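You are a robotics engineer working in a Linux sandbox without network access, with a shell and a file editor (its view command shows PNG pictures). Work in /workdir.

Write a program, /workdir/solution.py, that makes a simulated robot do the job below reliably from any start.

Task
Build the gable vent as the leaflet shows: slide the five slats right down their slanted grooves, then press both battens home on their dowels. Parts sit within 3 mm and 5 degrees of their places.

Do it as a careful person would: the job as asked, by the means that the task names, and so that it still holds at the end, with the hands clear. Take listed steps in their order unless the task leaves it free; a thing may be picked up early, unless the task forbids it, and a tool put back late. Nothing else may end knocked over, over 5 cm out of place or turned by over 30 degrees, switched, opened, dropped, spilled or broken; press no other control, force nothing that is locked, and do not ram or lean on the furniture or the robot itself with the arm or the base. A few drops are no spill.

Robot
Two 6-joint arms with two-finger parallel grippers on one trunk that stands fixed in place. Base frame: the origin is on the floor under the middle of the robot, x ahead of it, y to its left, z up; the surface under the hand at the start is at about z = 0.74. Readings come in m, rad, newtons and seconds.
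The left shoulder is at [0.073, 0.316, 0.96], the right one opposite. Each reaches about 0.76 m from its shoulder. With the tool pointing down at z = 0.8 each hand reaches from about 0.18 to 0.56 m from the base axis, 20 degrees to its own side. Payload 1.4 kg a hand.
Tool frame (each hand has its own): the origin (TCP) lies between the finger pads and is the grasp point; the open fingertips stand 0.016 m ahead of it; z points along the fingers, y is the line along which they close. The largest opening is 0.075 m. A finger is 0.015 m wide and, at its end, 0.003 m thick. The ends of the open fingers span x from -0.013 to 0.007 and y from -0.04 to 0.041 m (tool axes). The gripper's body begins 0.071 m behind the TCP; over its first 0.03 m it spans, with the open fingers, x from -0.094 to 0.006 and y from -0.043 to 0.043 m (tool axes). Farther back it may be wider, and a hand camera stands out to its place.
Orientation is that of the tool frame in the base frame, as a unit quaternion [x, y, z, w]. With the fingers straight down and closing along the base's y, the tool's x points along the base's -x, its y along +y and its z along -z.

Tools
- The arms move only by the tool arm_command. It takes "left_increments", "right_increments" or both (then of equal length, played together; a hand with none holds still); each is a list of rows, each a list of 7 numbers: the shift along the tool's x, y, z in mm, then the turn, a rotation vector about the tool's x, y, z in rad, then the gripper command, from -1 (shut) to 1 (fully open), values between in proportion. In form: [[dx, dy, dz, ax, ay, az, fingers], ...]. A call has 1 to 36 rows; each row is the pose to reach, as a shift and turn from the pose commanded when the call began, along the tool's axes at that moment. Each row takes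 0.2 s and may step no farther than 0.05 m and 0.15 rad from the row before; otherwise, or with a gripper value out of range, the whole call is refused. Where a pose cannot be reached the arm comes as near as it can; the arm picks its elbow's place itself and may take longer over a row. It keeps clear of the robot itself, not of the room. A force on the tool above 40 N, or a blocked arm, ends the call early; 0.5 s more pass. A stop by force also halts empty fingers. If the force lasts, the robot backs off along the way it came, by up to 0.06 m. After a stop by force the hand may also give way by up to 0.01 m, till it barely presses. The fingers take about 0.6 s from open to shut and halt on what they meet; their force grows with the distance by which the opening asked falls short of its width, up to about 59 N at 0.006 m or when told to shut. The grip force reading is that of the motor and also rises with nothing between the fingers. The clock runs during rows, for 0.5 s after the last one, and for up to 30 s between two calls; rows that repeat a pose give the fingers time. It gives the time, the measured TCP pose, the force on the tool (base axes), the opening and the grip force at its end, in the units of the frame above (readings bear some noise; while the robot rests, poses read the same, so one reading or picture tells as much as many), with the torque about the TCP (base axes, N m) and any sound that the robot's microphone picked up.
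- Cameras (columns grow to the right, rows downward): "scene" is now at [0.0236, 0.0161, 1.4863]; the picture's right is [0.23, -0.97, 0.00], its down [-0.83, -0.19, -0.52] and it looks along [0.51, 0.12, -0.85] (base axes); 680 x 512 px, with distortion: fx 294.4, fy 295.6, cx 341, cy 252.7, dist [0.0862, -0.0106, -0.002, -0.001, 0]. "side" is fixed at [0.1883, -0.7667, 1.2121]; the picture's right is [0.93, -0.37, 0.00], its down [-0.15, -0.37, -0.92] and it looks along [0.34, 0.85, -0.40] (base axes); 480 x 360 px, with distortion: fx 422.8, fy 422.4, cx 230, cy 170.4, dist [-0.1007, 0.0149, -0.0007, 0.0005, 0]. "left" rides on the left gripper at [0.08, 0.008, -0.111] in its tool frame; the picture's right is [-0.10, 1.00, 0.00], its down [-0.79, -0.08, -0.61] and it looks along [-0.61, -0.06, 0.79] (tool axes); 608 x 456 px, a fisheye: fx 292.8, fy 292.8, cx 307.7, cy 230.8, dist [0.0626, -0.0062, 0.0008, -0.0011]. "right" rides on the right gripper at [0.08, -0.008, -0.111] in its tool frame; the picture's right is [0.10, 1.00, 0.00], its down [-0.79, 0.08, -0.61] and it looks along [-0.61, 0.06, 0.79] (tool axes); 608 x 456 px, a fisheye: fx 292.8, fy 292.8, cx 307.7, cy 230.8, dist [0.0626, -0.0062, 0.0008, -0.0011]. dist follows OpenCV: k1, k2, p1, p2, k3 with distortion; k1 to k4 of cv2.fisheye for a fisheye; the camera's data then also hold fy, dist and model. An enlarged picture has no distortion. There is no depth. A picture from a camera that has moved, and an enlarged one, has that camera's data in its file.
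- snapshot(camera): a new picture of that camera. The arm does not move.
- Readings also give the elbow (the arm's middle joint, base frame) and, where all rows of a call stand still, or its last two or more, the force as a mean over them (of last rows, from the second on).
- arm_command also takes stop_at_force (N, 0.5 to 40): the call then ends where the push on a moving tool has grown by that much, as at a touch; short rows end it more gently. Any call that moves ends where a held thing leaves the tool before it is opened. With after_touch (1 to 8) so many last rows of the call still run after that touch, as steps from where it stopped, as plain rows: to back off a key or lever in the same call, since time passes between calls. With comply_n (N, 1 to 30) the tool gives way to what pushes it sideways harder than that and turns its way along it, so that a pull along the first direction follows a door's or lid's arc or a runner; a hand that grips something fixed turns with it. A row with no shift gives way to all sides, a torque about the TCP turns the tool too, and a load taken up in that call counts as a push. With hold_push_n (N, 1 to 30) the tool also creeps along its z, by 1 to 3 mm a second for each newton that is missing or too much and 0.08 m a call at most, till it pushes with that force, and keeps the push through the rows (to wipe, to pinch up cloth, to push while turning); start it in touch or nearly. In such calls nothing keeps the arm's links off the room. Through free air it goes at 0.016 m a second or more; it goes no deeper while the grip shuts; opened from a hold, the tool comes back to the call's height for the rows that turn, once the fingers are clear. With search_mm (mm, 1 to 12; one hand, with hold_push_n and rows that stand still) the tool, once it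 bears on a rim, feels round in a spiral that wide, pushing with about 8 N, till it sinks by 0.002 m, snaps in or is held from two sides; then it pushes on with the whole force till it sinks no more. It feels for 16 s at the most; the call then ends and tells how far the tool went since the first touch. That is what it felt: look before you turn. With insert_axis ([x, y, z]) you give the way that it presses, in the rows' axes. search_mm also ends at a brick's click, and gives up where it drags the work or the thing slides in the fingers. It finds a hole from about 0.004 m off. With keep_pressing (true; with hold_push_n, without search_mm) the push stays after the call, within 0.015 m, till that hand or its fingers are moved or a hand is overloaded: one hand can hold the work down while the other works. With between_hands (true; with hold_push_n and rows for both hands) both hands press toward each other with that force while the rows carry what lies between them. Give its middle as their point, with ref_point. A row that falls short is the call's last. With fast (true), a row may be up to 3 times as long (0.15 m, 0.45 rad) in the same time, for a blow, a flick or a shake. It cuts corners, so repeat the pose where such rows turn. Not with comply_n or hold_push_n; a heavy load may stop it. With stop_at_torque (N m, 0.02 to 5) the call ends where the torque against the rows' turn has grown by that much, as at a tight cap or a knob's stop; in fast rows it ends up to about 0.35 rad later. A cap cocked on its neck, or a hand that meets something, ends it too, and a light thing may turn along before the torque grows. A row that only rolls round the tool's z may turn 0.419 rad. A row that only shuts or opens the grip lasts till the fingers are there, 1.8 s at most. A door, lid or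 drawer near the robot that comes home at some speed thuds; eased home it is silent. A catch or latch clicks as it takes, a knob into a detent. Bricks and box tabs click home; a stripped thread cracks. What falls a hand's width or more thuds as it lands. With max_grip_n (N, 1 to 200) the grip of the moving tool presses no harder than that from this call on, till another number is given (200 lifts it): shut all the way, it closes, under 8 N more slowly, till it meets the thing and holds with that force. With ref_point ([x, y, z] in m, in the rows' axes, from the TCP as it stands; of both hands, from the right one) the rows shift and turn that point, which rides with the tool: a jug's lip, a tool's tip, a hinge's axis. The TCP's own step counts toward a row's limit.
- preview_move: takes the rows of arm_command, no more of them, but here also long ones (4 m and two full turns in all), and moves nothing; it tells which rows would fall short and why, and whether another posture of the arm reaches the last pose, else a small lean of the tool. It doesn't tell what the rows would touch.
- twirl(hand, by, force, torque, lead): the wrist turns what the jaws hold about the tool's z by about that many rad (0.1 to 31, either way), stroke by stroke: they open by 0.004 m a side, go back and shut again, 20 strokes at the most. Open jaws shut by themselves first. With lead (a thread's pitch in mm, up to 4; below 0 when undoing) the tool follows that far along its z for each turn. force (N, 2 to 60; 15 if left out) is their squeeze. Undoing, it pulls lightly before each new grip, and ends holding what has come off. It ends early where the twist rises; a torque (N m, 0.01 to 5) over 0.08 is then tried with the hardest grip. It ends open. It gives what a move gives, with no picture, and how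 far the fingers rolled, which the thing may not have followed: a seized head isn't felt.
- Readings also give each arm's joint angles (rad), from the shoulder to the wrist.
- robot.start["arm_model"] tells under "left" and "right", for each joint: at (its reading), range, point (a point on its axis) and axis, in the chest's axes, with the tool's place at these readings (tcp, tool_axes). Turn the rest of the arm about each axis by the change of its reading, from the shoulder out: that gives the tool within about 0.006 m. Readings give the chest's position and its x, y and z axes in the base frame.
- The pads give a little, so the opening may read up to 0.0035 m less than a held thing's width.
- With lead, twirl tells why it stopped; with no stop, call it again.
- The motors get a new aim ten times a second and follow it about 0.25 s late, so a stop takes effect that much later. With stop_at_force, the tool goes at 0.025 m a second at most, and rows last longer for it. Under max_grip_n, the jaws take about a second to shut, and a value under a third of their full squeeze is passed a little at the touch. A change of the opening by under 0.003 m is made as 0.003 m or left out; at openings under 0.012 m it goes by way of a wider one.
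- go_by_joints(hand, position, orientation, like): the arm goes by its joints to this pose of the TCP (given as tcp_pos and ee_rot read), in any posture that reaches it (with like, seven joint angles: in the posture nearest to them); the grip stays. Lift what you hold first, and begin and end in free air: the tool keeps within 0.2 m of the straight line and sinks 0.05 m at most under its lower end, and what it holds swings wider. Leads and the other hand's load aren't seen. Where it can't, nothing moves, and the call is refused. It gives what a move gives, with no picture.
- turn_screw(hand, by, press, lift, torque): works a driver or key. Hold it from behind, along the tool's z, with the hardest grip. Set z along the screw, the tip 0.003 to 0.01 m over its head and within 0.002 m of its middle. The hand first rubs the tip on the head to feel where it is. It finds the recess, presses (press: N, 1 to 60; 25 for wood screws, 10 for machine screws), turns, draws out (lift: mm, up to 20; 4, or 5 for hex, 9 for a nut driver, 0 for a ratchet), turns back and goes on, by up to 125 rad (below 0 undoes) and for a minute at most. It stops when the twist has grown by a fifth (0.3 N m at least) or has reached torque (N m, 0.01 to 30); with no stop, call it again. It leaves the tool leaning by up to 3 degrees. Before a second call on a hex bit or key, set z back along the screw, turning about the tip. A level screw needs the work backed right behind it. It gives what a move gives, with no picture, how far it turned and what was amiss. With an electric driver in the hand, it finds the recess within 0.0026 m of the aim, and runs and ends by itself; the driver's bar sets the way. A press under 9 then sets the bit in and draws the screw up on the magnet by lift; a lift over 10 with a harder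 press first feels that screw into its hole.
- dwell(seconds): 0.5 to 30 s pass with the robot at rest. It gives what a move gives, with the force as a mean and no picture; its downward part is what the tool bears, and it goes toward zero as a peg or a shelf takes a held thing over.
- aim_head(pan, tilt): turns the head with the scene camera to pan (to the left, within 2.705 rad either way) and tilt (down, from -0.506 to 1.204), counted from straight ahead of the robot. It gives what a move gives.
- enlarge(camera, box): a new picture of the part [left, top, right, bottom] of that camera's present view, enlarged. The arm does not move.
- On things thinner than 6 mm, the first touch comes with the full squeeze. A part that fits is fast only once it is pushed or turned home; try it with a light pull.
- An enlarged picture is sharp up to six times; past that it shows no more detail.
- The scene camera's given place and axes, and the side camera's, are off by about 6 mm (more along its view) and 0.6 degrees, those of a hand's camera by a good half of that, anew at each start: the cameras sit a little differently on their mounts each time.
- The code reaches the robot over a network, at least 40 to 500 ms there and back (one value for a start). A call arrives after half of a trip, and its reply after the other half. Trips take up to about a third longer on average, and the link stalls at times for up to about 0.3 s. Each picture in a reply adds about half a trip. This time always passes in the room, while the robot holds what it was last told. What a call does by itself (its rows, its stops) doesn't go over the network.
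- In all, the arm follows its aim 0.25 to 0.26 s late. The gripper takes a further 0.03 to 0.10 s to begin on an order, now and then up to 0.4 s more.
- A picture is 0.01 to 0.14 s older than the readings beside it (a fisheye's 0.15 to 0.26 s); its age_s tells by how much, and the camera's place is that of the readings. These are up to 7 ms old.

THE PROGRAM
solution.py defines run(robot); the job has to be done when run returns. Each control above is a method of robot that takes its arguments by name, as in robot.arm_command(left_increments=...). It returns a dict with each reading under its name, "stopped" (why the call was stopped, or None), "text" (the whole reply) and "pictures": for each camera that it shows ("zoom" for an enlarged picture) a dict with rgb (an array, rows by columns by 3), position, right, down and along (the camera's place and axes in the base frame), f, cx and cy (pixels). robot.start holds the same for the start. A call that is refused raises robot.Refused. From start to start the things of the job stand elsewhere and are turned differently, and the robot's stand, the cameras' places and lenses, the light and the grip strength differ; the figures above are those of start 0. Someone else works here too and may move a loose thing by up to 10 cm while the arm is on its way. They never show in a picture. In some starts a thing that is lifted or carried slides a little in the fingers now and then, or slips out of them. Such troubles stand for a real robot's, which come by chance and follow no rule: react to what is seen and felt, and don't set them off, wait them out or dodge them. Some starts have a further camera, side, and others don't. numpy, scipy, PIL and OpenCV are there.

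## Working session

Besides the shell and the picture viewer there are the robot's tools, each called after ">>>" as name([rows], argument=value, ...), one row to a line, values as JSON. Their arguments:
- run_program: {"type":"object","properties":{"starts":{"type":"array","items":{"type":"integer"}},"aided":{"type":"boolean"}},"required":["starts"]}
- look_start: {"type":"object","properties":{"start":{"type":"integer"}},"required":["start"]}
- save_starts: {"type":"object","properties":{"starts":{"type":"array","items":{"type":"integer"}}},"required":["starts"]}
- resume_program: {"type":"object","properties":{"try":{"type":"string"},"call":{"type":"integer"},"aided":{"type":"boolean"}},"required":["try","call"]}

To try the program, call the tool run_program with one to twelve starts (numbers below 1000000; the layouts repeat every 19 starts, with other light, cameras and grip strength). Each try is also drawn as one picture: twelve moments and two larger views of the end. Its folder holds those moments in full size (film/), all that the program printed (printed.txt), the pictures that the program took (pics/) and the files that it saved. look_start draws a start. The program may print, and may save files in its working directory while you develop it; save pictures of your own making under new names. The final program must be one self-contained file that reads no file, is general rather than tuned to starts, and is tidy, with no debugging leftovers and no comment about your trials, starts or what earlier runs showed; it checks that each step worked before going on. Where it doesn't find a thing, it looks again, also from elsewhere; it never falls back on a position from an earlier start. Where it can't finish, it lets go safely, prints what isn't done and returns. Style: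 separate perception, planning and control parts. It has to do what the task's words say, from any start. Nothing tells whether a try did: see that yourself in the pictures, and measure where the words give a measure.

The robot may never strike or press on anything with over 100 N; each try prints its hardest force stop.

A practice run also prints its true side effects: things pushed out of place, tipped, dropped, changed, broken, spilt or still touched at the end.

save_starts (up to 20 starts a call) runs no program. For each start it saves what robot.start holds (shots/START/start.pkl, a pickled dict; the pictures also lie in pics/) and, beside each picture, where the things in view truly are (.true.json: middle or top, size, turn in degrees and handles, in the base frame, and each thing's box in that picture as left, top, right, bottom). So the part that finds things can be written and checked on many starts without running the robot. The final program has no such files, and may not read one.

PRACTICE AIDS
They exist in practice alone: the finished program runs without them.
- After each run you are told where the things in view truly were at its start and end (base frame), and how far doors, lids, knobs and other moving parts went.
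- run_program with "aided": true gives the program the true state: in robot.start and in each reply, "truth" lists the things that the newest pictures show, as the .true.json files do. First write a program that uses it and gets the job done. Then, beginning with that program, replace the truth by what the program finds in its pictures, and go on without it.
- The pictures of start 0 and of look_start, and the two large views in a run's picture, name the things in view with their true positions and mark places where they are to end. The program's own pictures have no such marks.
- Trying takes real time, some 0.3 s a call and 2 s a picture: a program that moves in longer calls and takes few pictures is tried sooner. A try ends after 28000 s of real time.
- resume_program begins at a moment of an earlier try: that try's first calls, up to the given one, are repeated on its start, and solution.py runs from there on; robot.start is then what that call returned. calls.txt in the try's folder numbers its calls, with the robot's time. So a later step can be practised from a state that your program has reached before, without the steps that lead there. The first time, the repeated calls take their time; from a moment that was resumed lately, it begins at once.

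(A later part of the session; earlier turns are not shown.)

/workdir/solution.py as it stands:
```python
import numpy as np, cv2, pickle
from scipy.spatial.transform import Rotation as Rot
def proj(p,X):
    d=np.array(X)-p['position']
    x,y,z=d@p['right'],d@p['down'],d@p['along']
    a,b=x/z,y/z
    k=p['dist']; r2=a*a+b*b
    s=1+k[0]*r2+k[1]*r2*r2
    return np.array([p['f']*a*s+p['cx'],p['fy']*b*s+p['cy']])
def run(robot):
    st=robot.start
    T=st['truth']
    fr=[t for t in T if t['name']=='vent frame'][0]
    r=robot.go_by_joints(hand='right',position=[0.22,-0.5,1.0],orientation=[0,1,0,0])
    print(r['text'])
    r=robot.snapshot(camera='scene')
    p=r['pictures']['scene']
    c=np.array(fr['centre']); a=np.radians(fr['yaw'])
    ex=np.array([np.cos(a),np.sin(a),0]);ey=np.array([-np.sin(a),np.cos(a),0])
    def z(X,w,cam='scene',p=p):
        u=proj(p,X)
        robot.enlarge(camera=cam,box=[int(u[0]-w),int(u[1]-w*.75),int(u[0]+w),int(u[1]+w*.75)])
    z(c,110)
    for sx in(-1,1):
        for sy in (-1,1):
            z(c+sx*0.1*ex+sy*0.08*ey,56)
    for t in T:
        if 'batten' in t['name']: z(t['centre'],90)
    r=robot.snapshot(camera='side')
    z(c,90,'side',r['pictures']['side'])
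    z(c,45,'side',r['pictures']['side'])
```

View /workdir/v/a.png

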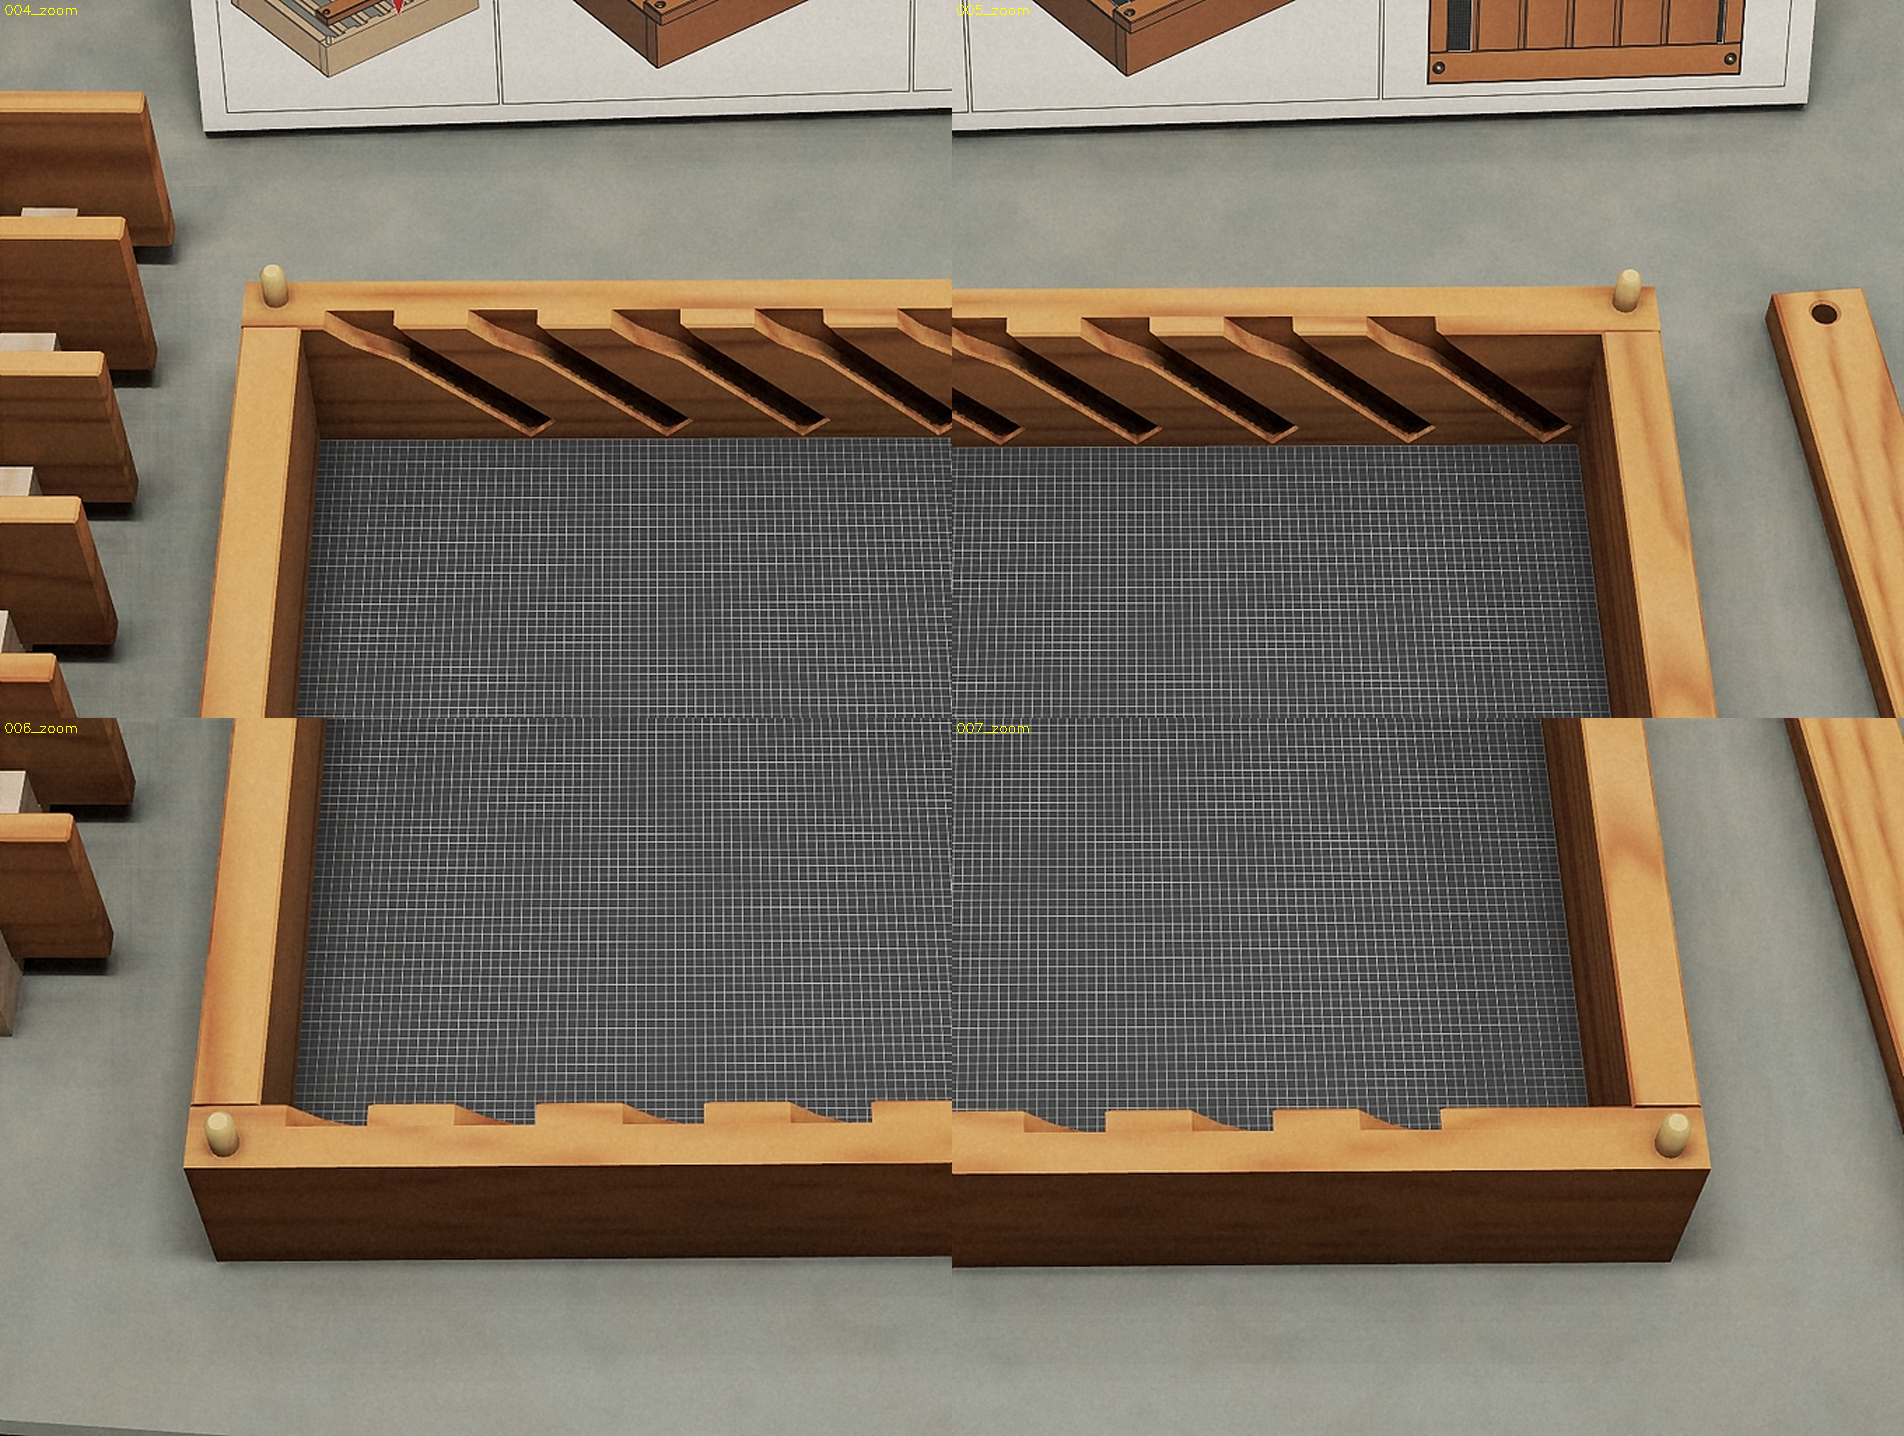

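View /workdir/v/b.png

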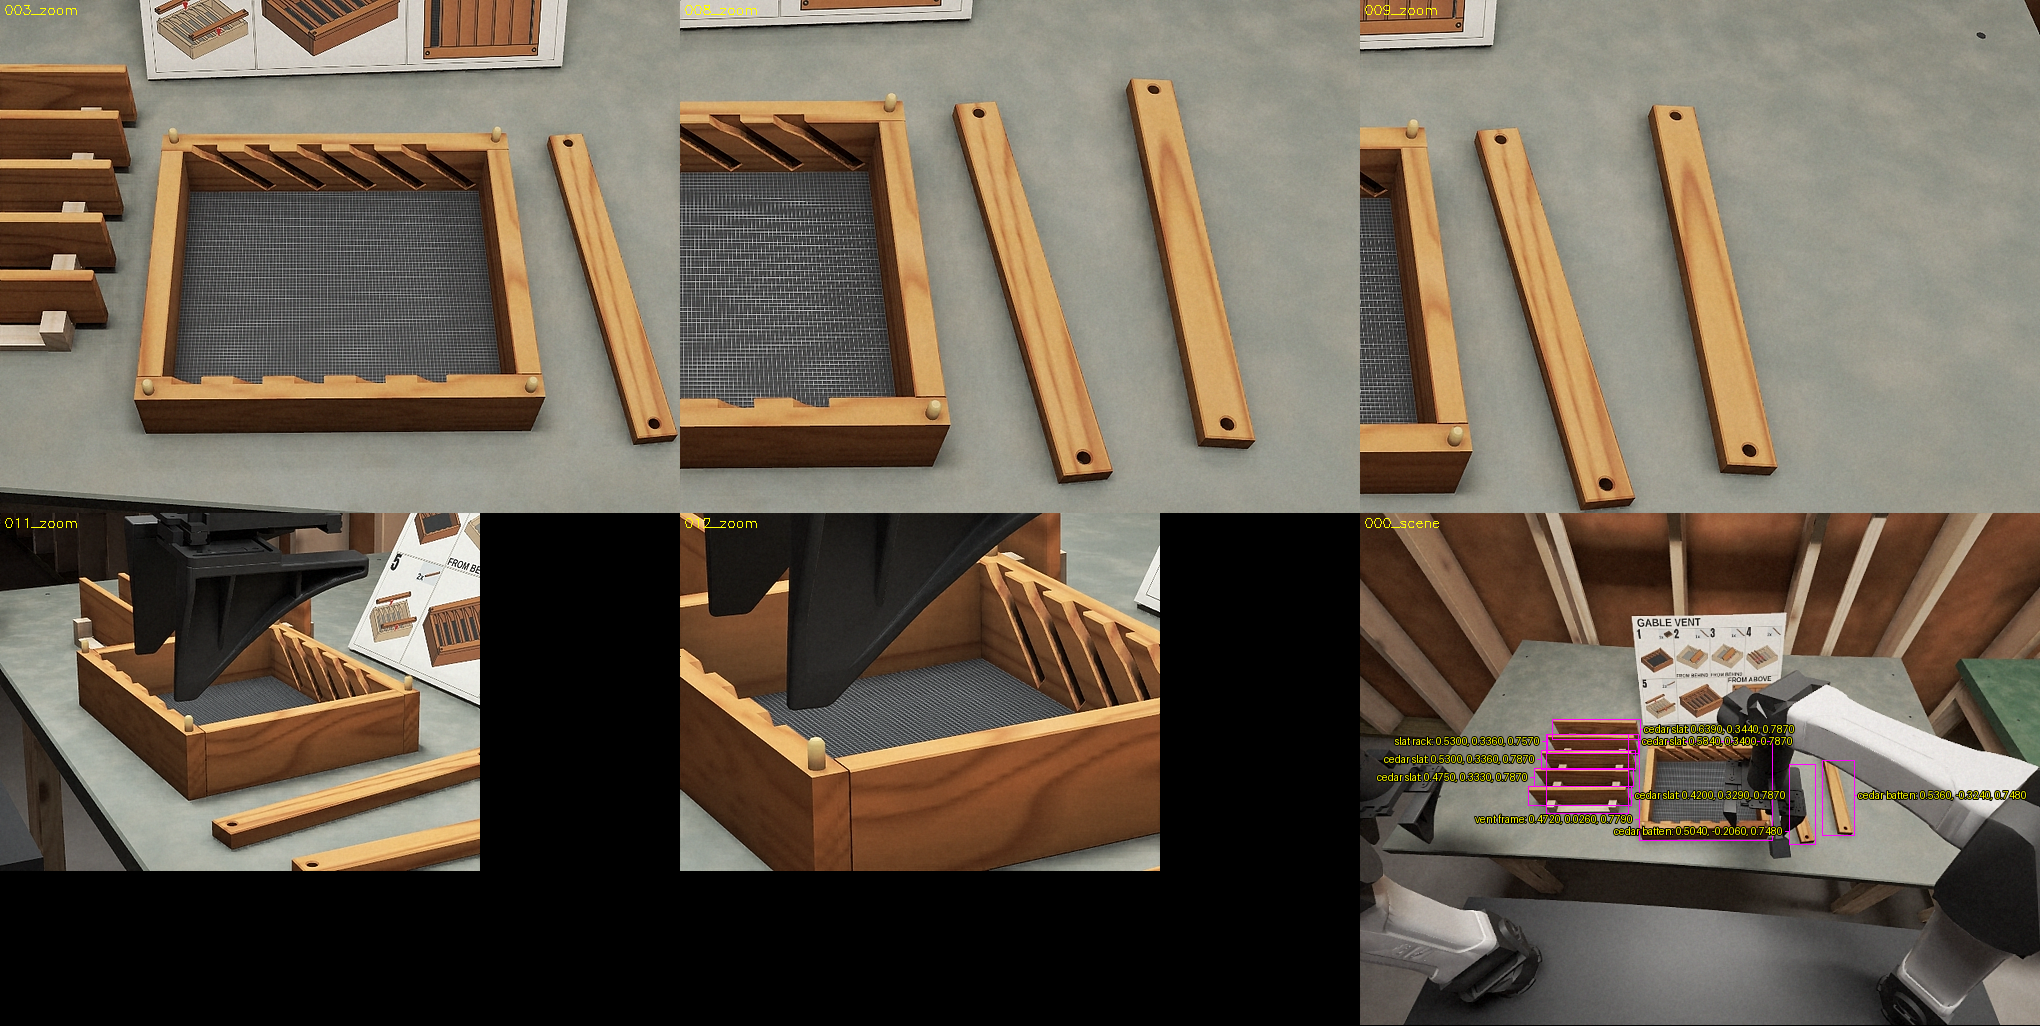

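```bash
cd /workdir; cat > meas.py <<'EOF'
import numpy as np, json, cv2
from scipy.optimize import least_squares
from scipy.spatial.transform import Rotation as Rot
P='runs/003_start17/pics/'
C={k:json.load(open(P+f'00{k}_zoom.json')) for k in (4,5,6,7)}
off={4:(0,0),5:(952,0),6:(0,718),7:(952,718)}
def ray(k,u,v):
    c=C[k];u=(u-off[k][0]+.5)/1.4-.5;v=(v-off[k][1]+.5)/1.4-.5
    return np.array([(u-c['cx'])/c['f'],(v-c['cy'])/c['f'],1])
# frame local: x toward robot, y to the right; z=0 top
obs=[(4,245,283,(-127,-152.5,0)),(5,1657,288,(-127,152.5,0)),(6,184,1167,(127,-152.5,0)),(7,1711,1169,(127,152.5,0))]
c=C[4];R0=np.array([c['right'],c['down'],c['along']])
a=np.radians(-175);Rf=Rot.from_euler('z',a).as_matrix()
t0=R0@(np.array([.472,.026,.804])-c['position'])*1000
x0=np.r_[Rot.from_matrix(R0@Rf).as_rotvec(),t0]
def res(x):
    R=Rot.from_rotvec(x[:3]).as_matrix();o=[]
    for k,u,v,X in obs:
        p=R@X+x[3:];o+=list((p/p[2]-ray(k,u,v))[:2]*2000)
    return o
s=least_squares(res,x0);print(s.fun,s.x-x0)
R=Rot.from_rotvec(s.x[:3]).as_matrix();t=s.x[3:]
def hit(k,u,v,ax,val):
    o=-R.T@t;d=R.T@ray(k,u,v);return np.round(o+d*(val-o[ax])/d[ax],1)
for n,a in dict(inner=(4,242,327,2,0),m1=(4,329,311,2,0),m2=(4,393,310,2,0),m3=(4,325,326,2,0),m4=(4,395,325,2,0),n1=(4,470,310,2,0),n2=(4,537,310,2,0),l1=(5,1369,317,2,0),l2=(5,1436,317,2,0),l3=(5,1367,332,2,0),l4=(5,1438,332,2,0),
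  rail=(4,298,328,2,0),rail2=(5,1603,335,2,0),near1=(6,369,1106,2,0),near2=(6,368,1126,2,0),near3=(6,286,1106,2,0),near4=(7,1441,1109,2,0),near5=(7,1441,1129,2,0),
  bot=(6,217,1261,0,127),bot2=(7,1671,1262,0,127),gb1=(4,530,435,0,-107),gb2=(4,553,421,0,-107),gb3=(5,1545,442,0,-107),gb4=(5,1571,428,0,-107),kink=(4,378,359,0,-107),kink2=(4,415,341,0,-107),mesh=(4,320,440,0,-107),
  d1=(6,219,1120,2,14),d2=(7,1676,1121,2,14),d3=(4,272,270,2,14),d4=(5,1630,275,2,14)).items(): print(n,hit(*a))
EOF
python3 meas.py
```

```text
[ 1.28711663 -0.35517532 -1.21131164 -0.18520905 -0.61055521  0.3430804
  0.54603203  0.10685032] [-1.91235809e-02 -1.91320118e-03 -6.43092343e-03 -2.37805558e+00
  1.01978865e+01 -2.13017185e+00]
inner [-108.5 -152.4    0. ]
m1 [-115.  -125.1    0. ]
m2 [-115.3 -104.5    0. ]
m3 [-108.8 -125.9    0. ]
m4 [-109.1 -103.5    0. ]
n1 [-115.2  -79.8   -0. ]
n2 [-115.2  -58.2   -0. ]
l1 [-115.1   58.6    0. ]
l2 [-115.    80.2    0. ]
l3 [-108.9   57.6    0. ]
l4 [-108.8   80.5    0. ]
rail [-108.  -134.5    0. ]
rail2 [-107.4  133.4    0. ]
near1 [ 109.1 -103.6    0. ]
near2 [ 115.1 -103.4    0. ]
near3 [ 109.  -126.3    0. ]
near4 [108.6  80.4   0. ]
near5 [114.6  80.    0. ]
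bot [ 127.  -152.2  -63.4]
bot2 [127.  152.3 -62.9]
gb1 [-107.   -62.6  -56.5]
gb2 [-107.   -54.6  -48.7]
gb3 [-107.   121.6  -57.1]
gb4 [-107.   129.4  -49.2]
kink [-107.  -110.2  -14.9]
kink2 [-107.   -97.5   -5.6]
mesh [-107.  -133.5  -58.9]
d1 [ 119.8 -141.6   14. ]
d2 [119.4 141.3  14. ]
d3 [-120.5 -142.2   14. ]
d4 [-120.7  141.5   14. ]
```

```bash
cd /workdir; python3 -c "
import pickle,numpy as np
from scipy.spatial.transform import Rotation as Rot
np.set_printoptions(precision=4,suppress=True)
for s in (0,5,12):
  d=pickle.load(open(f'shots/{s}/start.pkl','rb'))
  for side in ('left','right'):
    m=d['arm_model'][side]
    pts=np.array(m['point']);ax=np.array(m['axis']);tcp=np.array(m['tcp']);T=np.array(m['tool_axes']).T
    q0=np.array(m['at']);q=np.array([0,0,0,np.pi/2,np.pi/2,np.pi/2,0])
    for i in range(7):
        if i==2: continue
        R=Rot.from_rotvec(ax[i]*(q[i]-q0[i])).as_matrix()
        pts[i+1:]=(pts[i+1:]-pts[i])@R.T+pts[i];ax[i+1:]=ax[i+1:]@R.T;tcp=R@(tcp-pts[i])+pts[i];T=R@T
    print(side);print(np.c_[pts,ax]);print(tcp,T.T.ravel())
" | head -60
```

```text
left
[[ 0.06    0.3    -0.0409  0.      0.     -1.    ]
 [ 0.0801  0.3    -0.     -0.      1.      0.    ]
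 [ 0.0801  0.3    -0.      0.      0.      0.    ]
 [ 0.0801  0.3     0.264  -0.      1.      0.    ]
 [ 0.325   0.3     0.324  -0.      1.     -0.    ]
 [ 0.3645  0.3     0.25    1.      0.      0.0001]
 [ 0.325   0.3     0.2147 -0.      0.      1.    ]]
[0.2811 0.3    0.0837] [-1.      0.     -0.      0.      1.     -0.0001  0.     -0.     -1.    ]
right
[[ 0.06   -0.3    -0.0409  0.      0.      1.    ]
 [ 0.08   -0.3     0.      0.      1.      0.    ]
 [ 0.08   -0.3     0.      0.      0.      0.    ]
 [ 0.08   -0.3     0.264   0.      1.      0.    ]
 [ 0.3251 -0.3     0.324   0.      1.      0.    ]
 [ 0.3645 -0.3     0.25   -1.      0.      0.0001]
 [ 0.325  -0.3     0.2147 -0.0001  0.     -1.0001]]
[ 0.2811 -0.3     0.0837] [-1.      0.      0.0001  0.      1.      0.     -0.0001  0.     -1.0001]
left
[[ 0.06    0.3    -0.0409  0.      0.     -1.    ]
 [ 0.08    0.3     0.     -0.      0.9999  0.    ]
 [ 0.08    0.3     0.      0.      0.      0.    ]
 [ 0.08    0.3     0.264  -0.      0.9999 -0.    ]
 [ 0.325   0.2999  0.324  -0.      0.9999 -0.    ]
 [ 0.3645  0.3     0.25    0.9999  0.      0.0001]
 [ 0.325   0.3     0.2147 -0.0001 -0.      1.    ]]
[0.281  0.3    0.0837] [-1.     -0.     -0.     -0.0001  1.      0.      0.0001  0.     -1.    ]
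right
[[ 0.06   -0.3    -0.0409  0.      0.      1.    ]
 [ 0.08   -0.3     0.     -0.      1.      0.    ]
 [ 0.08   -0.3     0.      0.      0.      0.    ]
 [ 0.08   -0.3     0.264  -0.      1.     -0.    ]
 [ 0.3249 -0.2999  0.324  -0.      1.     -0.    ]
 [ 0.3645 -0.3     0.25   -1.     -0.     -0.0002]
 [ 0.325  -0.3     0.2147  0.0002  0.0001 -1.    ]]
[ 0.281  -0.3     0.0837] [-1.     -0.0001 -0.0002 -0.0001  1.      0.0001  0.0002  0.0001 -1.    ]
left
[[ 0.06    0.3    -0.0409  0.      0.     -1.    ]
 [ 0.08    0.3     0.     -0.      1.0001  0.    ]
 [ 0.08    0.3     0.      0.      0.      0.    ]
 [ 0.0799  0.3     0.264  -0.      1.0001 -0.    ]
 [ 0.325   0.2999  0.3241 -0.      1.0001  0.    ]
 [ 0.3644  0.3     0.25    1.0001  0.      0.0001]
 [ 0.325   0.3     0.2148 -0.0001  0.      1.    ]]
[0.281  0.3    0.0837] [-1.      0.0001 -0.0001  0.0001  1.     -0.      0.0001 -0.     -1.    ]
right
[[ 0.06   -0.3    -0.0409  0.      0.      1.    ]
 [ 0.0799 -0.3     0.      0.0001  1.      0.    ]
 [ 0.0799 -0.3     0.      0.      0.      0.    ]
 [ 0.08   -0.2999  0.264   0.0001  1.     -0.    ]
 [ 0.3249 -0.3     0.324   0.0001  1.     -0.    ]
 [ 0.3645 -0.3     0.25   -1.      0.     -0.    ]
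 [ 0.325  -0.3     0.2147  0.      0.0001 -1.    ]]
[ 0.2809 -0.3     0.0837] [-1.      0.0002  0.      0.0002  1.     -0.      0.      0.0001 -1.    ]
```

```bash
cd /workdir; cat >> meas.py <<'EOF'
def rect(k,fn,us,vs):
    U,V=np.meshgrid(us,vs);X=fn(U,V)@R.T+t;c=C[k]
    im=cv2.imread(P+f'00{k}_zoom.png')
    return cv2.remap(im,(X[...,0]/X[...,2]*c['f']+c['cx']).astype('f4'),(X[...,1]/X[...,2]*c['f']+c['cy']).astype('f4'),cv2.INTER_CUBIC)
S=10
us=np.arange(-155,-5,1/S);vs=np.arange(20,-70,-1/S)
im=rect(4,lambda U,V:np.stack([U*0-108,U,V],-1),us,vs)
im=(255*(im/255.)**0.6).astype('u1')
for y in range(-150,-5,10): cv2.line(im,(int((y+155)*S),0),(int((y+155)*S),899),(255,255,0),1);cv2.putText(im,str(y),(int((y+155)*S),15),0,.5,(0,0,255))
for z in range(-60,20,10): cv2.line(im,(0,int((20-z)*S)),(1499,int((20-z)*S)),(255,255,0),1);cv2.putText(im,str(z),(0,int((20-z)*S)),0,.5,(0,0,255))
cv2.imwrite('v/a.png',im)
EOF
python3 meas.py >/dev/null
```

```text
(no output)
```

View /workdir/v/a.png

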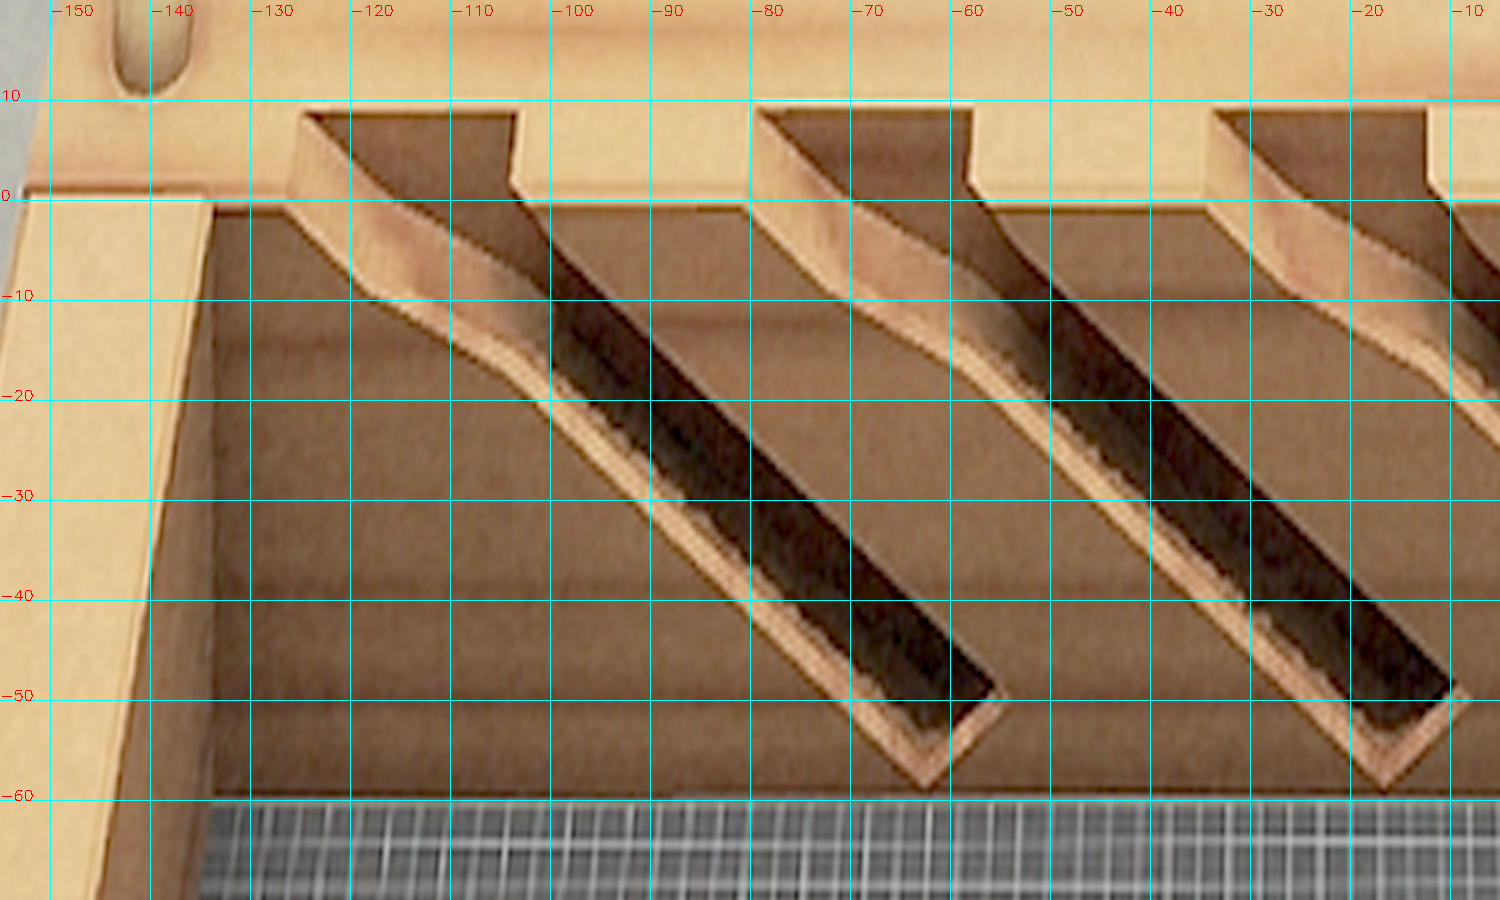

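```bash
mkdir -p /workdir/src; cd /workdir
cat > src/a_geom.py <<'EOF'
"""Builds the gable vent: five slats into their slanted grooves, two battens onto their dowels."""
import itertools

import cv2
import numpy as np
from scipy.optimize import least_squares
from scipy.spatial.transform import Rotation

# =============================================================================
# Geometry helpers. A pose is a 4 x 4 matrix; lengths are metres.
# =============================================================================

MM = 1e-3
DEG = np.pi / 180


def pose(rotation=None, position=(0, 0, 0)):
    result = np.eye(4)
    if rotation is not None:
        result[:3, :3] = rotation
    result[:3, 3] = position
    return result


def shift(x=0.0, y=0.0, z=0.0):
    return pose(None, (x, y, z))


def turn(axis, angle):
    c, s = np.cos(angle), np.sin(angle)
    i, j = {'x': (1, 2), 'y': (2, 0), 'z': (0, 1)}[axis]
    result = np.eye(4)
    result[i, i], result[i, j], result[j, i], result[j, j] = c, -s, s, c
    return result


def flat(x, y, z, yaw):
    return shift(x, y, z) @ turn('z', yaw)


def inverse(t):
    return pose(t[:3, :3].T, -t[:3, :3].T @ t[:3, 3])


def apply(t, points):
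    return np.asarray(points) @ t[:3, :3].T + t[:3, 3]


def from_vector(v):
    """Pose from [shift, rotation vector]."""
    return pose(cv2.Rodrigues(np.array(v[3:], float))[0], v[:3])


def to_vector(t):
    return np.r_[t[:3, 3], Rotation.from_matrix(t[:3, :3]).as_rotvec()]


def blend(a, b, share):
    return a @ from_vector(to_vector(inverse(a) @ b) * share)


def apart(a, b):
    """Distance and angle between two poses."""
    v = to_vector(inverse(a) @ b)
    return np.linalg.norm(v[:3]), np.linalg.norm(v[3:])


def yaw_of(t):
    return np.arctan2(t[1, 0], t[0, 0])


def wrap(angle, period=2 * np.pi):
    return (angle + period / 2) % period - period / 2


def unit(v):
    return v / np.maximum(np.linalg.norm(v, axis=-1, keepdims=True), 1e-12)

EOF
cat > src/kin.py <<'EOF'

class ArmModel:
    """Closed-form kinematics of one arm: base yaw, three pitch joints, wrist yaw and roll."""

    SHOULDER_OFFSET, UPPER, FORE = 0.02, 0.264, (0.245, 0.06)
    WRIST, TOOL, CRANK = 0.074, 0.1663, 0.044

    def __init__(self, side, start):
        data = start['arm_model'][side]
        self.sign = 1.0 if side == 'right' else -1.0
        self.base = np.array(start['chest position']) + [*data['point'][0][:2], 0.0]
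        self.limits = np.delete(np.array(data['range']), 2, axis=0)

    def links(self, q):
        """Poses of the shoulder, elbow, wrist pitch joint, wrist yaw joint and tool."""
        shoulder = shift(*self.base) @ turn('z', self.sign * q[0]) @ shift(self.SHOULDER_OFFSET) @ turn('y', q[1])
        elbow = shoulder @ shift(z=self.UPPER) @ turn('y', q[2] - np.pi / 2)
        wrist = elbow @ shift(self.FORE[0], 0, self.FORE[1]) @ turn('y', q[3] - np.pi / 2)
        hand = wrist @ shift(z=-self.WRIST) @ turn('x', -self.sign * (q[4] - np.pi / 2))
        tool = hand @ turn('z', -self.sign * q[5]) @ turn('y', np.pi) @ shift(self.CRANK, 0, self.TOOL)
        return shoulder, elbow, wrist, hand, tool

    def solve(self, tool):
        """Joint angles for a tool pose, and the least room left to a limit (rad; below 0 if out of reach)."""
        hand = apply(tool, (-self.CRANK, 0, -self.TOOL)) - self.base
        heading = np.arctan2(hand[1], hand[0])
        local = turn('z', -heading)[:3, :3] @ tool[:3, :3]
        pitch = np.arctan2(-local[0, 2], -local[2, 2])
        swing = np.arcsin(np.clip(local[1, 2], -1, 1))
        rest = (turn('y', pitch) @ turn('x', swing))[:3, :3].T @ local
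        roll = np.arctan2(-rest[0, 1], rest[1, 1])
        out = np.hypot(hand[0], hand[1]) - self.SHOULDER_OFFSET + self.WRIST * np.sin(pitch)
        up = hand[2] + self.WRIST * np.cos(pitch)
        fore, span = np.hypot(*self.FORE), np.hypot(out, up)
        bend = np.arccos(np.clip((span ** 2 - self.UPPER ** 2 - fore ** 2) / (2 * self.UPPER * fore), -1, 1))
        lean = np.arctan2(out, up) - np.arctan2(fore * np.sin(bend), self.UPPER + fore * np.cos(bend))
        elbow = bend + np.arctan2(self.FORE[1], self.FORE[0])
        q = np.array([self.sign * heading, lean, elbow, wrap(pitch + np.pi - lean - elbow),
                      np.pi / 2 - self.sign * swing, -self.sign * roll])
        stretch = (self.UPPER + fore - span) * 10
        return q, min(np.min(q - self.limits[:, 0]), np.min(self.limits[:, 1] - q), stretch)

EOF
cat src/a_geom.py src/kin.py > lib.py; cat > reach.py <<'EOF'
from lib import *
import pickle,json,glob
np.set_printoptions(precision=3,suppress=True,linewidth=200)
def truth(s):
    T={}
    for f in glob.glob(f'shots/{s}/pics/*.true.json'):
        for t in json.load(open(f))['things']: T[(t['name'],tuple(t['centre']))]=t
    return [t for k,t in sorted(T.items())]
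d=pickle.load(open('shots/0/start.pkl','rb'))
A={s:ArmModel(s,d) for s in('left','right')}
if __name__=='__main__':
  for s in A:
    q=np.delete(d[s+'_joint angles'],2);T=A[s].links(q)[-1];print(T[:3,3],d[s+'_tcp_pos'],Rotation.from_matrix(T[:3,:3]).as_quat(),A[s].solve(T),q)
    q=np.array([.3,.5,1.2,.4,1.0,.7]);print(A[s].solve(A[s].links(q)[-1]))
  L=A['left']
  for s in range(19):
    out=[]
    for t in truth(s):
        if t['name']!='cedar slat':continue
        S=flat(*t['centre'],t['yaw']*DEG)
        best=None
        for lean in range(0,40,1):
            for flip in (0,1):
                G=S@shift(0,0,0.025)@turn('x',lean*DEG)@turn('z',flip*np.pi)@turn('x',np.pi)
                m=min(L.solve(G)[1],L.solve(shift(z=.03)@G)[1])
                if m>0.04 and best is None: best=(lean,flip)
            if best:break
        out.append(best)
    print(s,out)
EOF
python3 reach.py
```

```text
[0.194 0.525 0.977] [0.1948, 0.5249, 0.9763] [-0.     1.     0.005 -0.004] (array([-0.894,  0.054,  1.785,  1.299,  1.583, -0.894]), np.float64(0.2368900000000005)) [-0.894  0.054  1.785  1.299  1.583 -0.894]
(array([0.3, 0.5, 1.2, 0.4, 1. , 0.7]), np.float64(0.5828516672901013))
[0.274 0.01  0.978] [0.2741, 0.0102, 0.978] [-0.002  1.     0.001  0.006] (array([0.88 , 0.52 , 1.173, 1.44 , 1.578, 0.876]), np.float64(0.09589000000000047)) [0.88  0.52  1.173 1.44  1.578 0.876]
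(array([0.3, 0.5, 1.2, 0.4, 1. , 0.7]), np.float64(0.5828516672901013))
0 [(0, 0), (0, 0), (0, 0), (0, 0), (7, 1)]
1 [(0, 1), (0, 0), (0, 0), (1, 0), (14, 0)]
2 [(0, 0), (0, 0), (0, 0), (0, 1), (7, 1)]
3 [(0, 0), (0, 0), (0, 0), (0, 1), (2, 1)]
4 [(0, 0), (0, 0), (0, 0), (0, 0), (5, 0)]
5 [(0, 0), (0, 0), (0, 0), (0, 0), (6, 0)]
6 [(0, 0), (0, 0), (0, 0), (5, 0), (18, 0)]
7 [(0, 0), (0, 0), (0, 0), (6, 0), (19, 0)]
8 [(0, 0), (0, 0), (0, 0), (0, 0), (10, 0)]
9 [(0, 0), (0, 0), (0, 0), (0, 0), (13, 0)]
10 [(0, 0), (0, 0), (0, 0), (0, 0), (0, 0)]
11 [(0, 0), (0, 0), (0, 0), (0, 0), (9, 0)]
12 [(0, 0), (0, 0), (0, 0), (0, 1), (13, 1)]
13 [(0, 0), (0, 0), (0, 0), (0, 1), (12, 1)]
14 [(0, 0), (0, 0), (0, 0), (0, 0), (2, 0)]
15 [(0, 0), (0, 0), (0, 0), (0, 0), (10, 1)]
16 [(0, 0), (0, 0), (0, 0), (0, 1), (12, 1)]
17 [(0, 0), (0, 0), (0, 0), (3, 0), (16, 0)]
18 [(0, 0), (0, 0), (0, 0), (0, 0), (1, 0)]
```

```bash
cd /workdir; cat > src/exp_common.py <<'EOF'
import pickle
np.set_printoptions(precision=3,suppress=True,linewidth=200)
def rpose(r,s): return pose(Rotation.from_quat(r[s+'_ee_rot']).as_matrix(),r[s+'_tcp_pos'])
class X:
    def __init__(s,robot):
        s.robot=robot;s.r=robot.start;s.grip={'left':1,'right':1};s.A={k:ArmModel(k,robot.start) for k in s.grip};s.log=[]
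    def at(s,h): return rpose(s.r,h)
    def rows(s,h,rows,**k):
        s.r=s.robot.arm_command(**{h+'_increments':[[float(a) for a in r] for r in rows]},**k);r=s.r
        print('  t',r['time_s'],'F',r[h+'_ft_force'],'M',r[h+'_moment'],'gap',r[h+'_finger_gap'],r[h+'_grip_force'],r['stopped'],[l for l in r['text'].split('\n') if not l.startswith(('left_','right_','chest','head','time'))],list(r.get('pictures',{})))
        return r
    def move(s,h,T,step=.03,astep=.1,grip=None,**k):
        if grip is not None:s.grip[h]=grip
        v=to_vector(inverse(s.at(h))@T);n=int(max(1,np.ceil(np.linalg.norm(v[:3])/step),np.ceil(np.linalg.norm(v[3:])/astep)));n=min(n,36)
        r=s.rows(h,[[*(v[:3]*1000*i/n),*(v[3:]*i/n),s.grip[h]] for i in range(1,n+1)],**k)
        e=to_vector(inverse(T)@s.at(h));print('  asked',v[:3]*1000,v[3:]/DEG,'err',e[:3]*1000,e[3:]/DEG)
    def joints(s,h,T):
        q,m=s.A[h].solve(T)
        s.r=s.robot.go_by_joints(hand=h,position=T[:3,3].tolist(),orientation=Rotation.from_matrix(T[:3,:3]).as_quat().tolist(),like=np.insert(q,2,0).tolist())
        e=to_vector(inverse(T)@s.at(h));print('joints',h,q,m,'t',s.r['time_s'],'err',e[:3]*1000,e[3:]/DEG)
    def fingers(s,h,g,**k):
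        s.grip[h]=g;s.rows(h,[[0,0,0,0,0,0,g]]*2,**k)
    def snap(s,c):
        r=s.robot.snapshot(camera=c);s.log.append((s.r if 'pictures' not in s.r else {k:v for k,v in s.r.items() if k!='pictures'},c,r));return r
    def zoom(s,c,box):
        r=s.robot.enlarge(camera=c,box=[int(b) for b in box]);s.log.append(({k:v for k,v in s.r.items() if k!='pictures'},c,r));return r
    def zoomat(s,p,Xw,w):
        d=np.array(Xw)-p['position'];x,y,z=d@p['right'],d@p['down'],d@p['along'];a,b=x/z,y/z
        k=p['dist']; r2=a*a+b*b; sc=1+k[0]*r2+k[1]*r2*r2
        u=np.array([p['f']*a*sc+p['cx'],p['fy']*b*sc+p['cy']])
        return s.zoom('scene',[u[0]-w,u[1]-w*.75,u[0]+w,u[1]+w*.75])
    def save(s): pickle.dump(s.log,open('log.pkl','wb'))
def tp(t): return flat(*t['centre'],t['yaw']*DEG)
def show(r,names=('slat','frame')):
    for t in r.get('truth',[]):
        if any(n in t['name'] for n in names): print('    ',t['name'],t['centre'],t['yaw'],t['tilt'],t['foot_top_z'])
def slat_home(k):
    # centre of the seated slat in frame coordinates (origin: middle of the top)
    return shift(0,(-83.1+46*k)*MM,-29.6*MM)@turn('x',45*DEG)
EOF
cat > src/exp1.py <<'EOF'
def run(robot):
    x=X(robot);T=robot.start['truth']
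    F=tp([t for t in T if t['name']=='vent frame'][0])@shift(z=.8035-.779)
    S=tp(sorted([t for t in T if t['name']=='cedar slat'],key=lambda t:t['centre'][0])[0])
    L=x.A['left']
    x.joints('right',shift(.22,-.5,1.0)@turn('y',np.pi))
    x.snap('scene')
    for flip in (0,1):
        G=shift(0,0,0.025)@turn('z',flip*np.pi)@turn('x',np.pi)
        print(flip,L.solve(S@G),[L.solve(F@slat_home(k)@shift(z=.085)@G) for k in (0,4)])
    flip=max((0,1),key=lambda f:L.solve(F@slat_home(0)@shift(z=.085)@shift(0,0,0.025)@turn('z',f*np.pi)@turn('x',np.pi))[1])
    G=shift(0,0,0.025)@turn('z',flip*np.pi)@turn('x',np.pi)
    x.joints('left',shift(z=.07)@S@G)
    x.snap('left');p=x.snap('scene')['pictures']['scene']
    x.move('left',shift(z=.04)@S@G,grip=0)
    x.move('left',shift(z=.04)@S@G)
    x.snap('left');x.zoomat(p,S[:3,3],80)
    x.move('left',S@G,step=.01)
    x.snap('left');show(x.zoomat(p,S[:3,3],80))
    x.fingers('left',-1)
    x.snap('left');show(x.zoomat(p,S[:3,3],80))
    x.move('left',shift(z=.09)@S@G,step=.015)
    x.snap('left');show(x.zoomat(p,S[:3,3],80))
    P=F@slat_home(4)@shift(z=.105)@G
    x.joints('left',shift(z=.03)@P)
    x.move('left',P,step=.01)
    x.move('left',P,step=.01)
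    x.snap('left');x.snap('scene');show(x.zoomat(p,(P@shift(z=.04))[:3,3],80))
    x.joints('right',flat(F[0,3]-.05,F[1,3]-.22,.92,0)@turn('y',-.2)@turn('y',np.pi))
    x.fingers('right',-1)
    x.snap('right');x.snap('scene');x.snap('side')
    for ax in range(6):
        for d in (1,1,1,1,2,-1,-1,-1,-1,-2):
            v=np.zeros(6);v[ax]=d if ax<3 else d*.005
            a=x.at('left');x.r=robot.arm_command(left_increments=[[*v.tolist(),-1]])
            e=to_vector(inverse(a)@x.at('left'));print(ax,d,e[:3]*1000,e[3:]*200,x.r['left_ft_force'])
    x.save()
EOF
cat src/a_geom.py src/kin.py src/exp_common.py src/exp1.py > solution.py
```

```text
(no output)
```

>>> run_program(starts=[5], aided=true)

```text
start 5: the program ran to its end; ended at 68 s after 89 calls; force stops 0; side effects: vent slat1 is still touched; picture: runs/005_start5/film.png
truly, at the start (base frame, m): vent frame middle [0.485, 0.008, 0.779], turned -97.0 degrees; cedar slat middle [0.385, 0.301, 0.787], turned -81.0 degrees; cedar slat middle [0.44, 0.309, 0.787], turned -81.0 degrees; cedar slat middle [0.494, 0.318, 0.787], turned -81.0 degrees; cedar slat middle [0.548, 0.327, 0.787], turned -81.0 degrees; cedar slat middle [0.603, 0.336, 0.787], turned -81.0 degrees; cedar batten middle [0.563, -0.25, 0.748], turned -80.0 degrees; cedar batten middle [0.579, -0.357, 0.748], turned -90.0 degrees; slat rack middle [0.494, 0.318, 0.757], turned -81.0 degrees
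truly, at the end (base frame, m): vent frame middle [0.485, 0.008, 0.779], turned -97.0 degrees; cedar slat middle [0.509, 0.012, 0.837], turned -97.0 degrees; cedar slat middle [0.44, 0.309, 0.787], turned -81.0 degrees; cedar slat middle [0.494, 0.318, 0.787], turned -81.0 degrees; cedar slat middle [0.548, 0.327, 0.787], turned -81.0 degrees; cedar slat middle [0.603, 0.336, 0.787], turned -81.0 degrees; cedar batten middle [0.563, -0.25, 0.748], turned -80.0 degrees; cedar batten middle [0.579, -0.357, 0.748], turned -90.0 degrees; slat rack middle [0.494, 0.318, 0.757], turned -81.0 degrees; vent leaflet middle [0.838, 0.105, 0.873], turned -103.0 degrees
  0.216 -0.522] [-1.5, 0.2, -0.6]
2 1 [ 0.116 -1.001  1.263] [0.912 0.112 0.336] [-1.1, 1.0, 0.3]
2 2 [ 0.148 -0.925  1.62 ] [0.032 0.522 0.215] [-2.0, 2.2, 0.4]
2 -1 [ 0.002  0.141 -0.142] [0. 0. 0.] [-1.1, 1.2, -0.4]
2 -1 [-0.307  0.168 -0.26 ] [-0.032 -0.522 -0.215] [-0.5, -0.6, -0.5]
2 -1 [-0.752 -0.009 -0.579] [-0.245  0.277  0.113] [2.0, -1.7, -1.7]
2 -1 [-0.222 -0.123 -0.125] [ 0.256 -0.492  0.409] [0.8, -1.8, -0.9]
2 -2 [-0.12   0.22  -0.487] [-0.256  0.492 -0.409] [2.0, -3.1, -2.8]
3 1 [-0.34  -0.819  0.451] [ 0.256 -0.492  0.409] [1.0, -1.1, -1.2]
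3 1 [ 1.805 -2.294 -0.005] [2.225 1.316 0.189] [-1.1, 1.4, -1.4]
3 1 [ 0.015  0.28  -0.146] [-0.523  0.032  0.009] [1.2, -0.5, -0.4]
3 1 [-0.154 -0.136 -0.555] [ 2.702 -0.188  0.801] [0.0, 0.0, -1.5]
3 2 [-0.085  1.421 -0.308] [ 2.077 -0.365 -1.705] [-1.5, 1.8, -1.1]
3 -1 [-0.837  0.121 -0.578] [-0.892 -0.531  0.715] [0.6, 0.5, 0.2]
3 -1 [ 0.535  0.376 -0.053] [-0.355  0.377 -0.137] [1.0, -0.1, -0.8]
3 -1 [-1.141 -2.074  0.781] [-1.915 -0.548  0.132] [-3.4, 4.0, -1.1]
3 -1 [1.228 1.032 0.31 ] [ 0.1    0.111 -0.278] [-0.3, -0.6, -0.5]
3 -2 [-1.056  0.384  0.219] [-2.613 -1.466 -0.525] [3.0, -4.4, -1.1]
4 1 [ 1.031 -0.379 -0.514] [0.506 2.449 0.679] [-0.7, 0.2, -1.5]
4 1 [ 0.188 -0.019 -0.156] [-0.357  0.379 -0.134] [-3.6, 4.6, -1.3]
4 1 [ 0.53   0.728 -0.538] [-0.224  1.014 -0.197] [0.4, 0.9, -0.5]
4 1 [ 0.922  0.342 -0.205] [-0.604  0.656 -0.024] [-0.6, 0.2, -1.3]
4 2 [-0.812  2.403 -1.862] [-1.066  1.731  0.414] [0.5, -0.4, -1.3]
4 -1 [-0.431 -0.245 -0.119] [0. 0. 0.] [-0.1, 0.2, 0.1]
4 -1 [-1.359 -0.445 -0.21 ] [ 0.327 -0.903 -0.082] [0.9, -0.8, -0.1]
4 -1 [1.147 0.252 0.286] [-0.111  0.105 -0.246] [0.4, 0.3, -0.5]
4 -1 [-1.379 -0.019  0.507] [-0.083 -1.782 -0.128] [4.7, -4.3, -2.5]
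4 -2 [ 1.02  -2.998  1.122] [ 0.858 -1.149  0.43 ] [2.4, -1.7, -1.6]
5 1 [-0.014 -0.211  0.072] [ 0.103  0.112 -0.277] [0.9, -0.6, -0.5]
5 1 [0.254 0.194 0.477] [-0.677 -0.102  1.823] [-0.6, 0.9, -2.0]
5 1 [-0.124 -0.13  -0.133] [0. 0. 0.] [0.3, -1.5, 0.5]
5 1 [ 0.216  1.399 -0.295] [ 0.026 -0.648  1.565] [4.8, -6.0, -2.3]
5 2 [-0.567 -0.933  0.466] [ 0.246 -0.212  2.685] [0.5, -1.6, -0.4]
5 -1 [-1.651 -1.727 -0.373] [ 0.578 -0.234 -1.026] [0.2, -0.1, 0.9]
5 -1 [1.56  0.964 0.444] [-0.25   0.495 -0.41 ] [0.3, -0.8, -0.7]
5 -1 [ 0.751 -0.652  0.225] [ 0.86   0.01  -0.921] [-0.9, 0.3, -0.5]
5 -1 [-0.237 -0.19  -0.194] [-0.531  0.251 -0.514] [0.4, 0.7, -0.9]
5 -2 [-1.834 -0.877 -0.357] [ 0.51  -1.275 -1.454] [-3.5, 4.7, 0.1]
```

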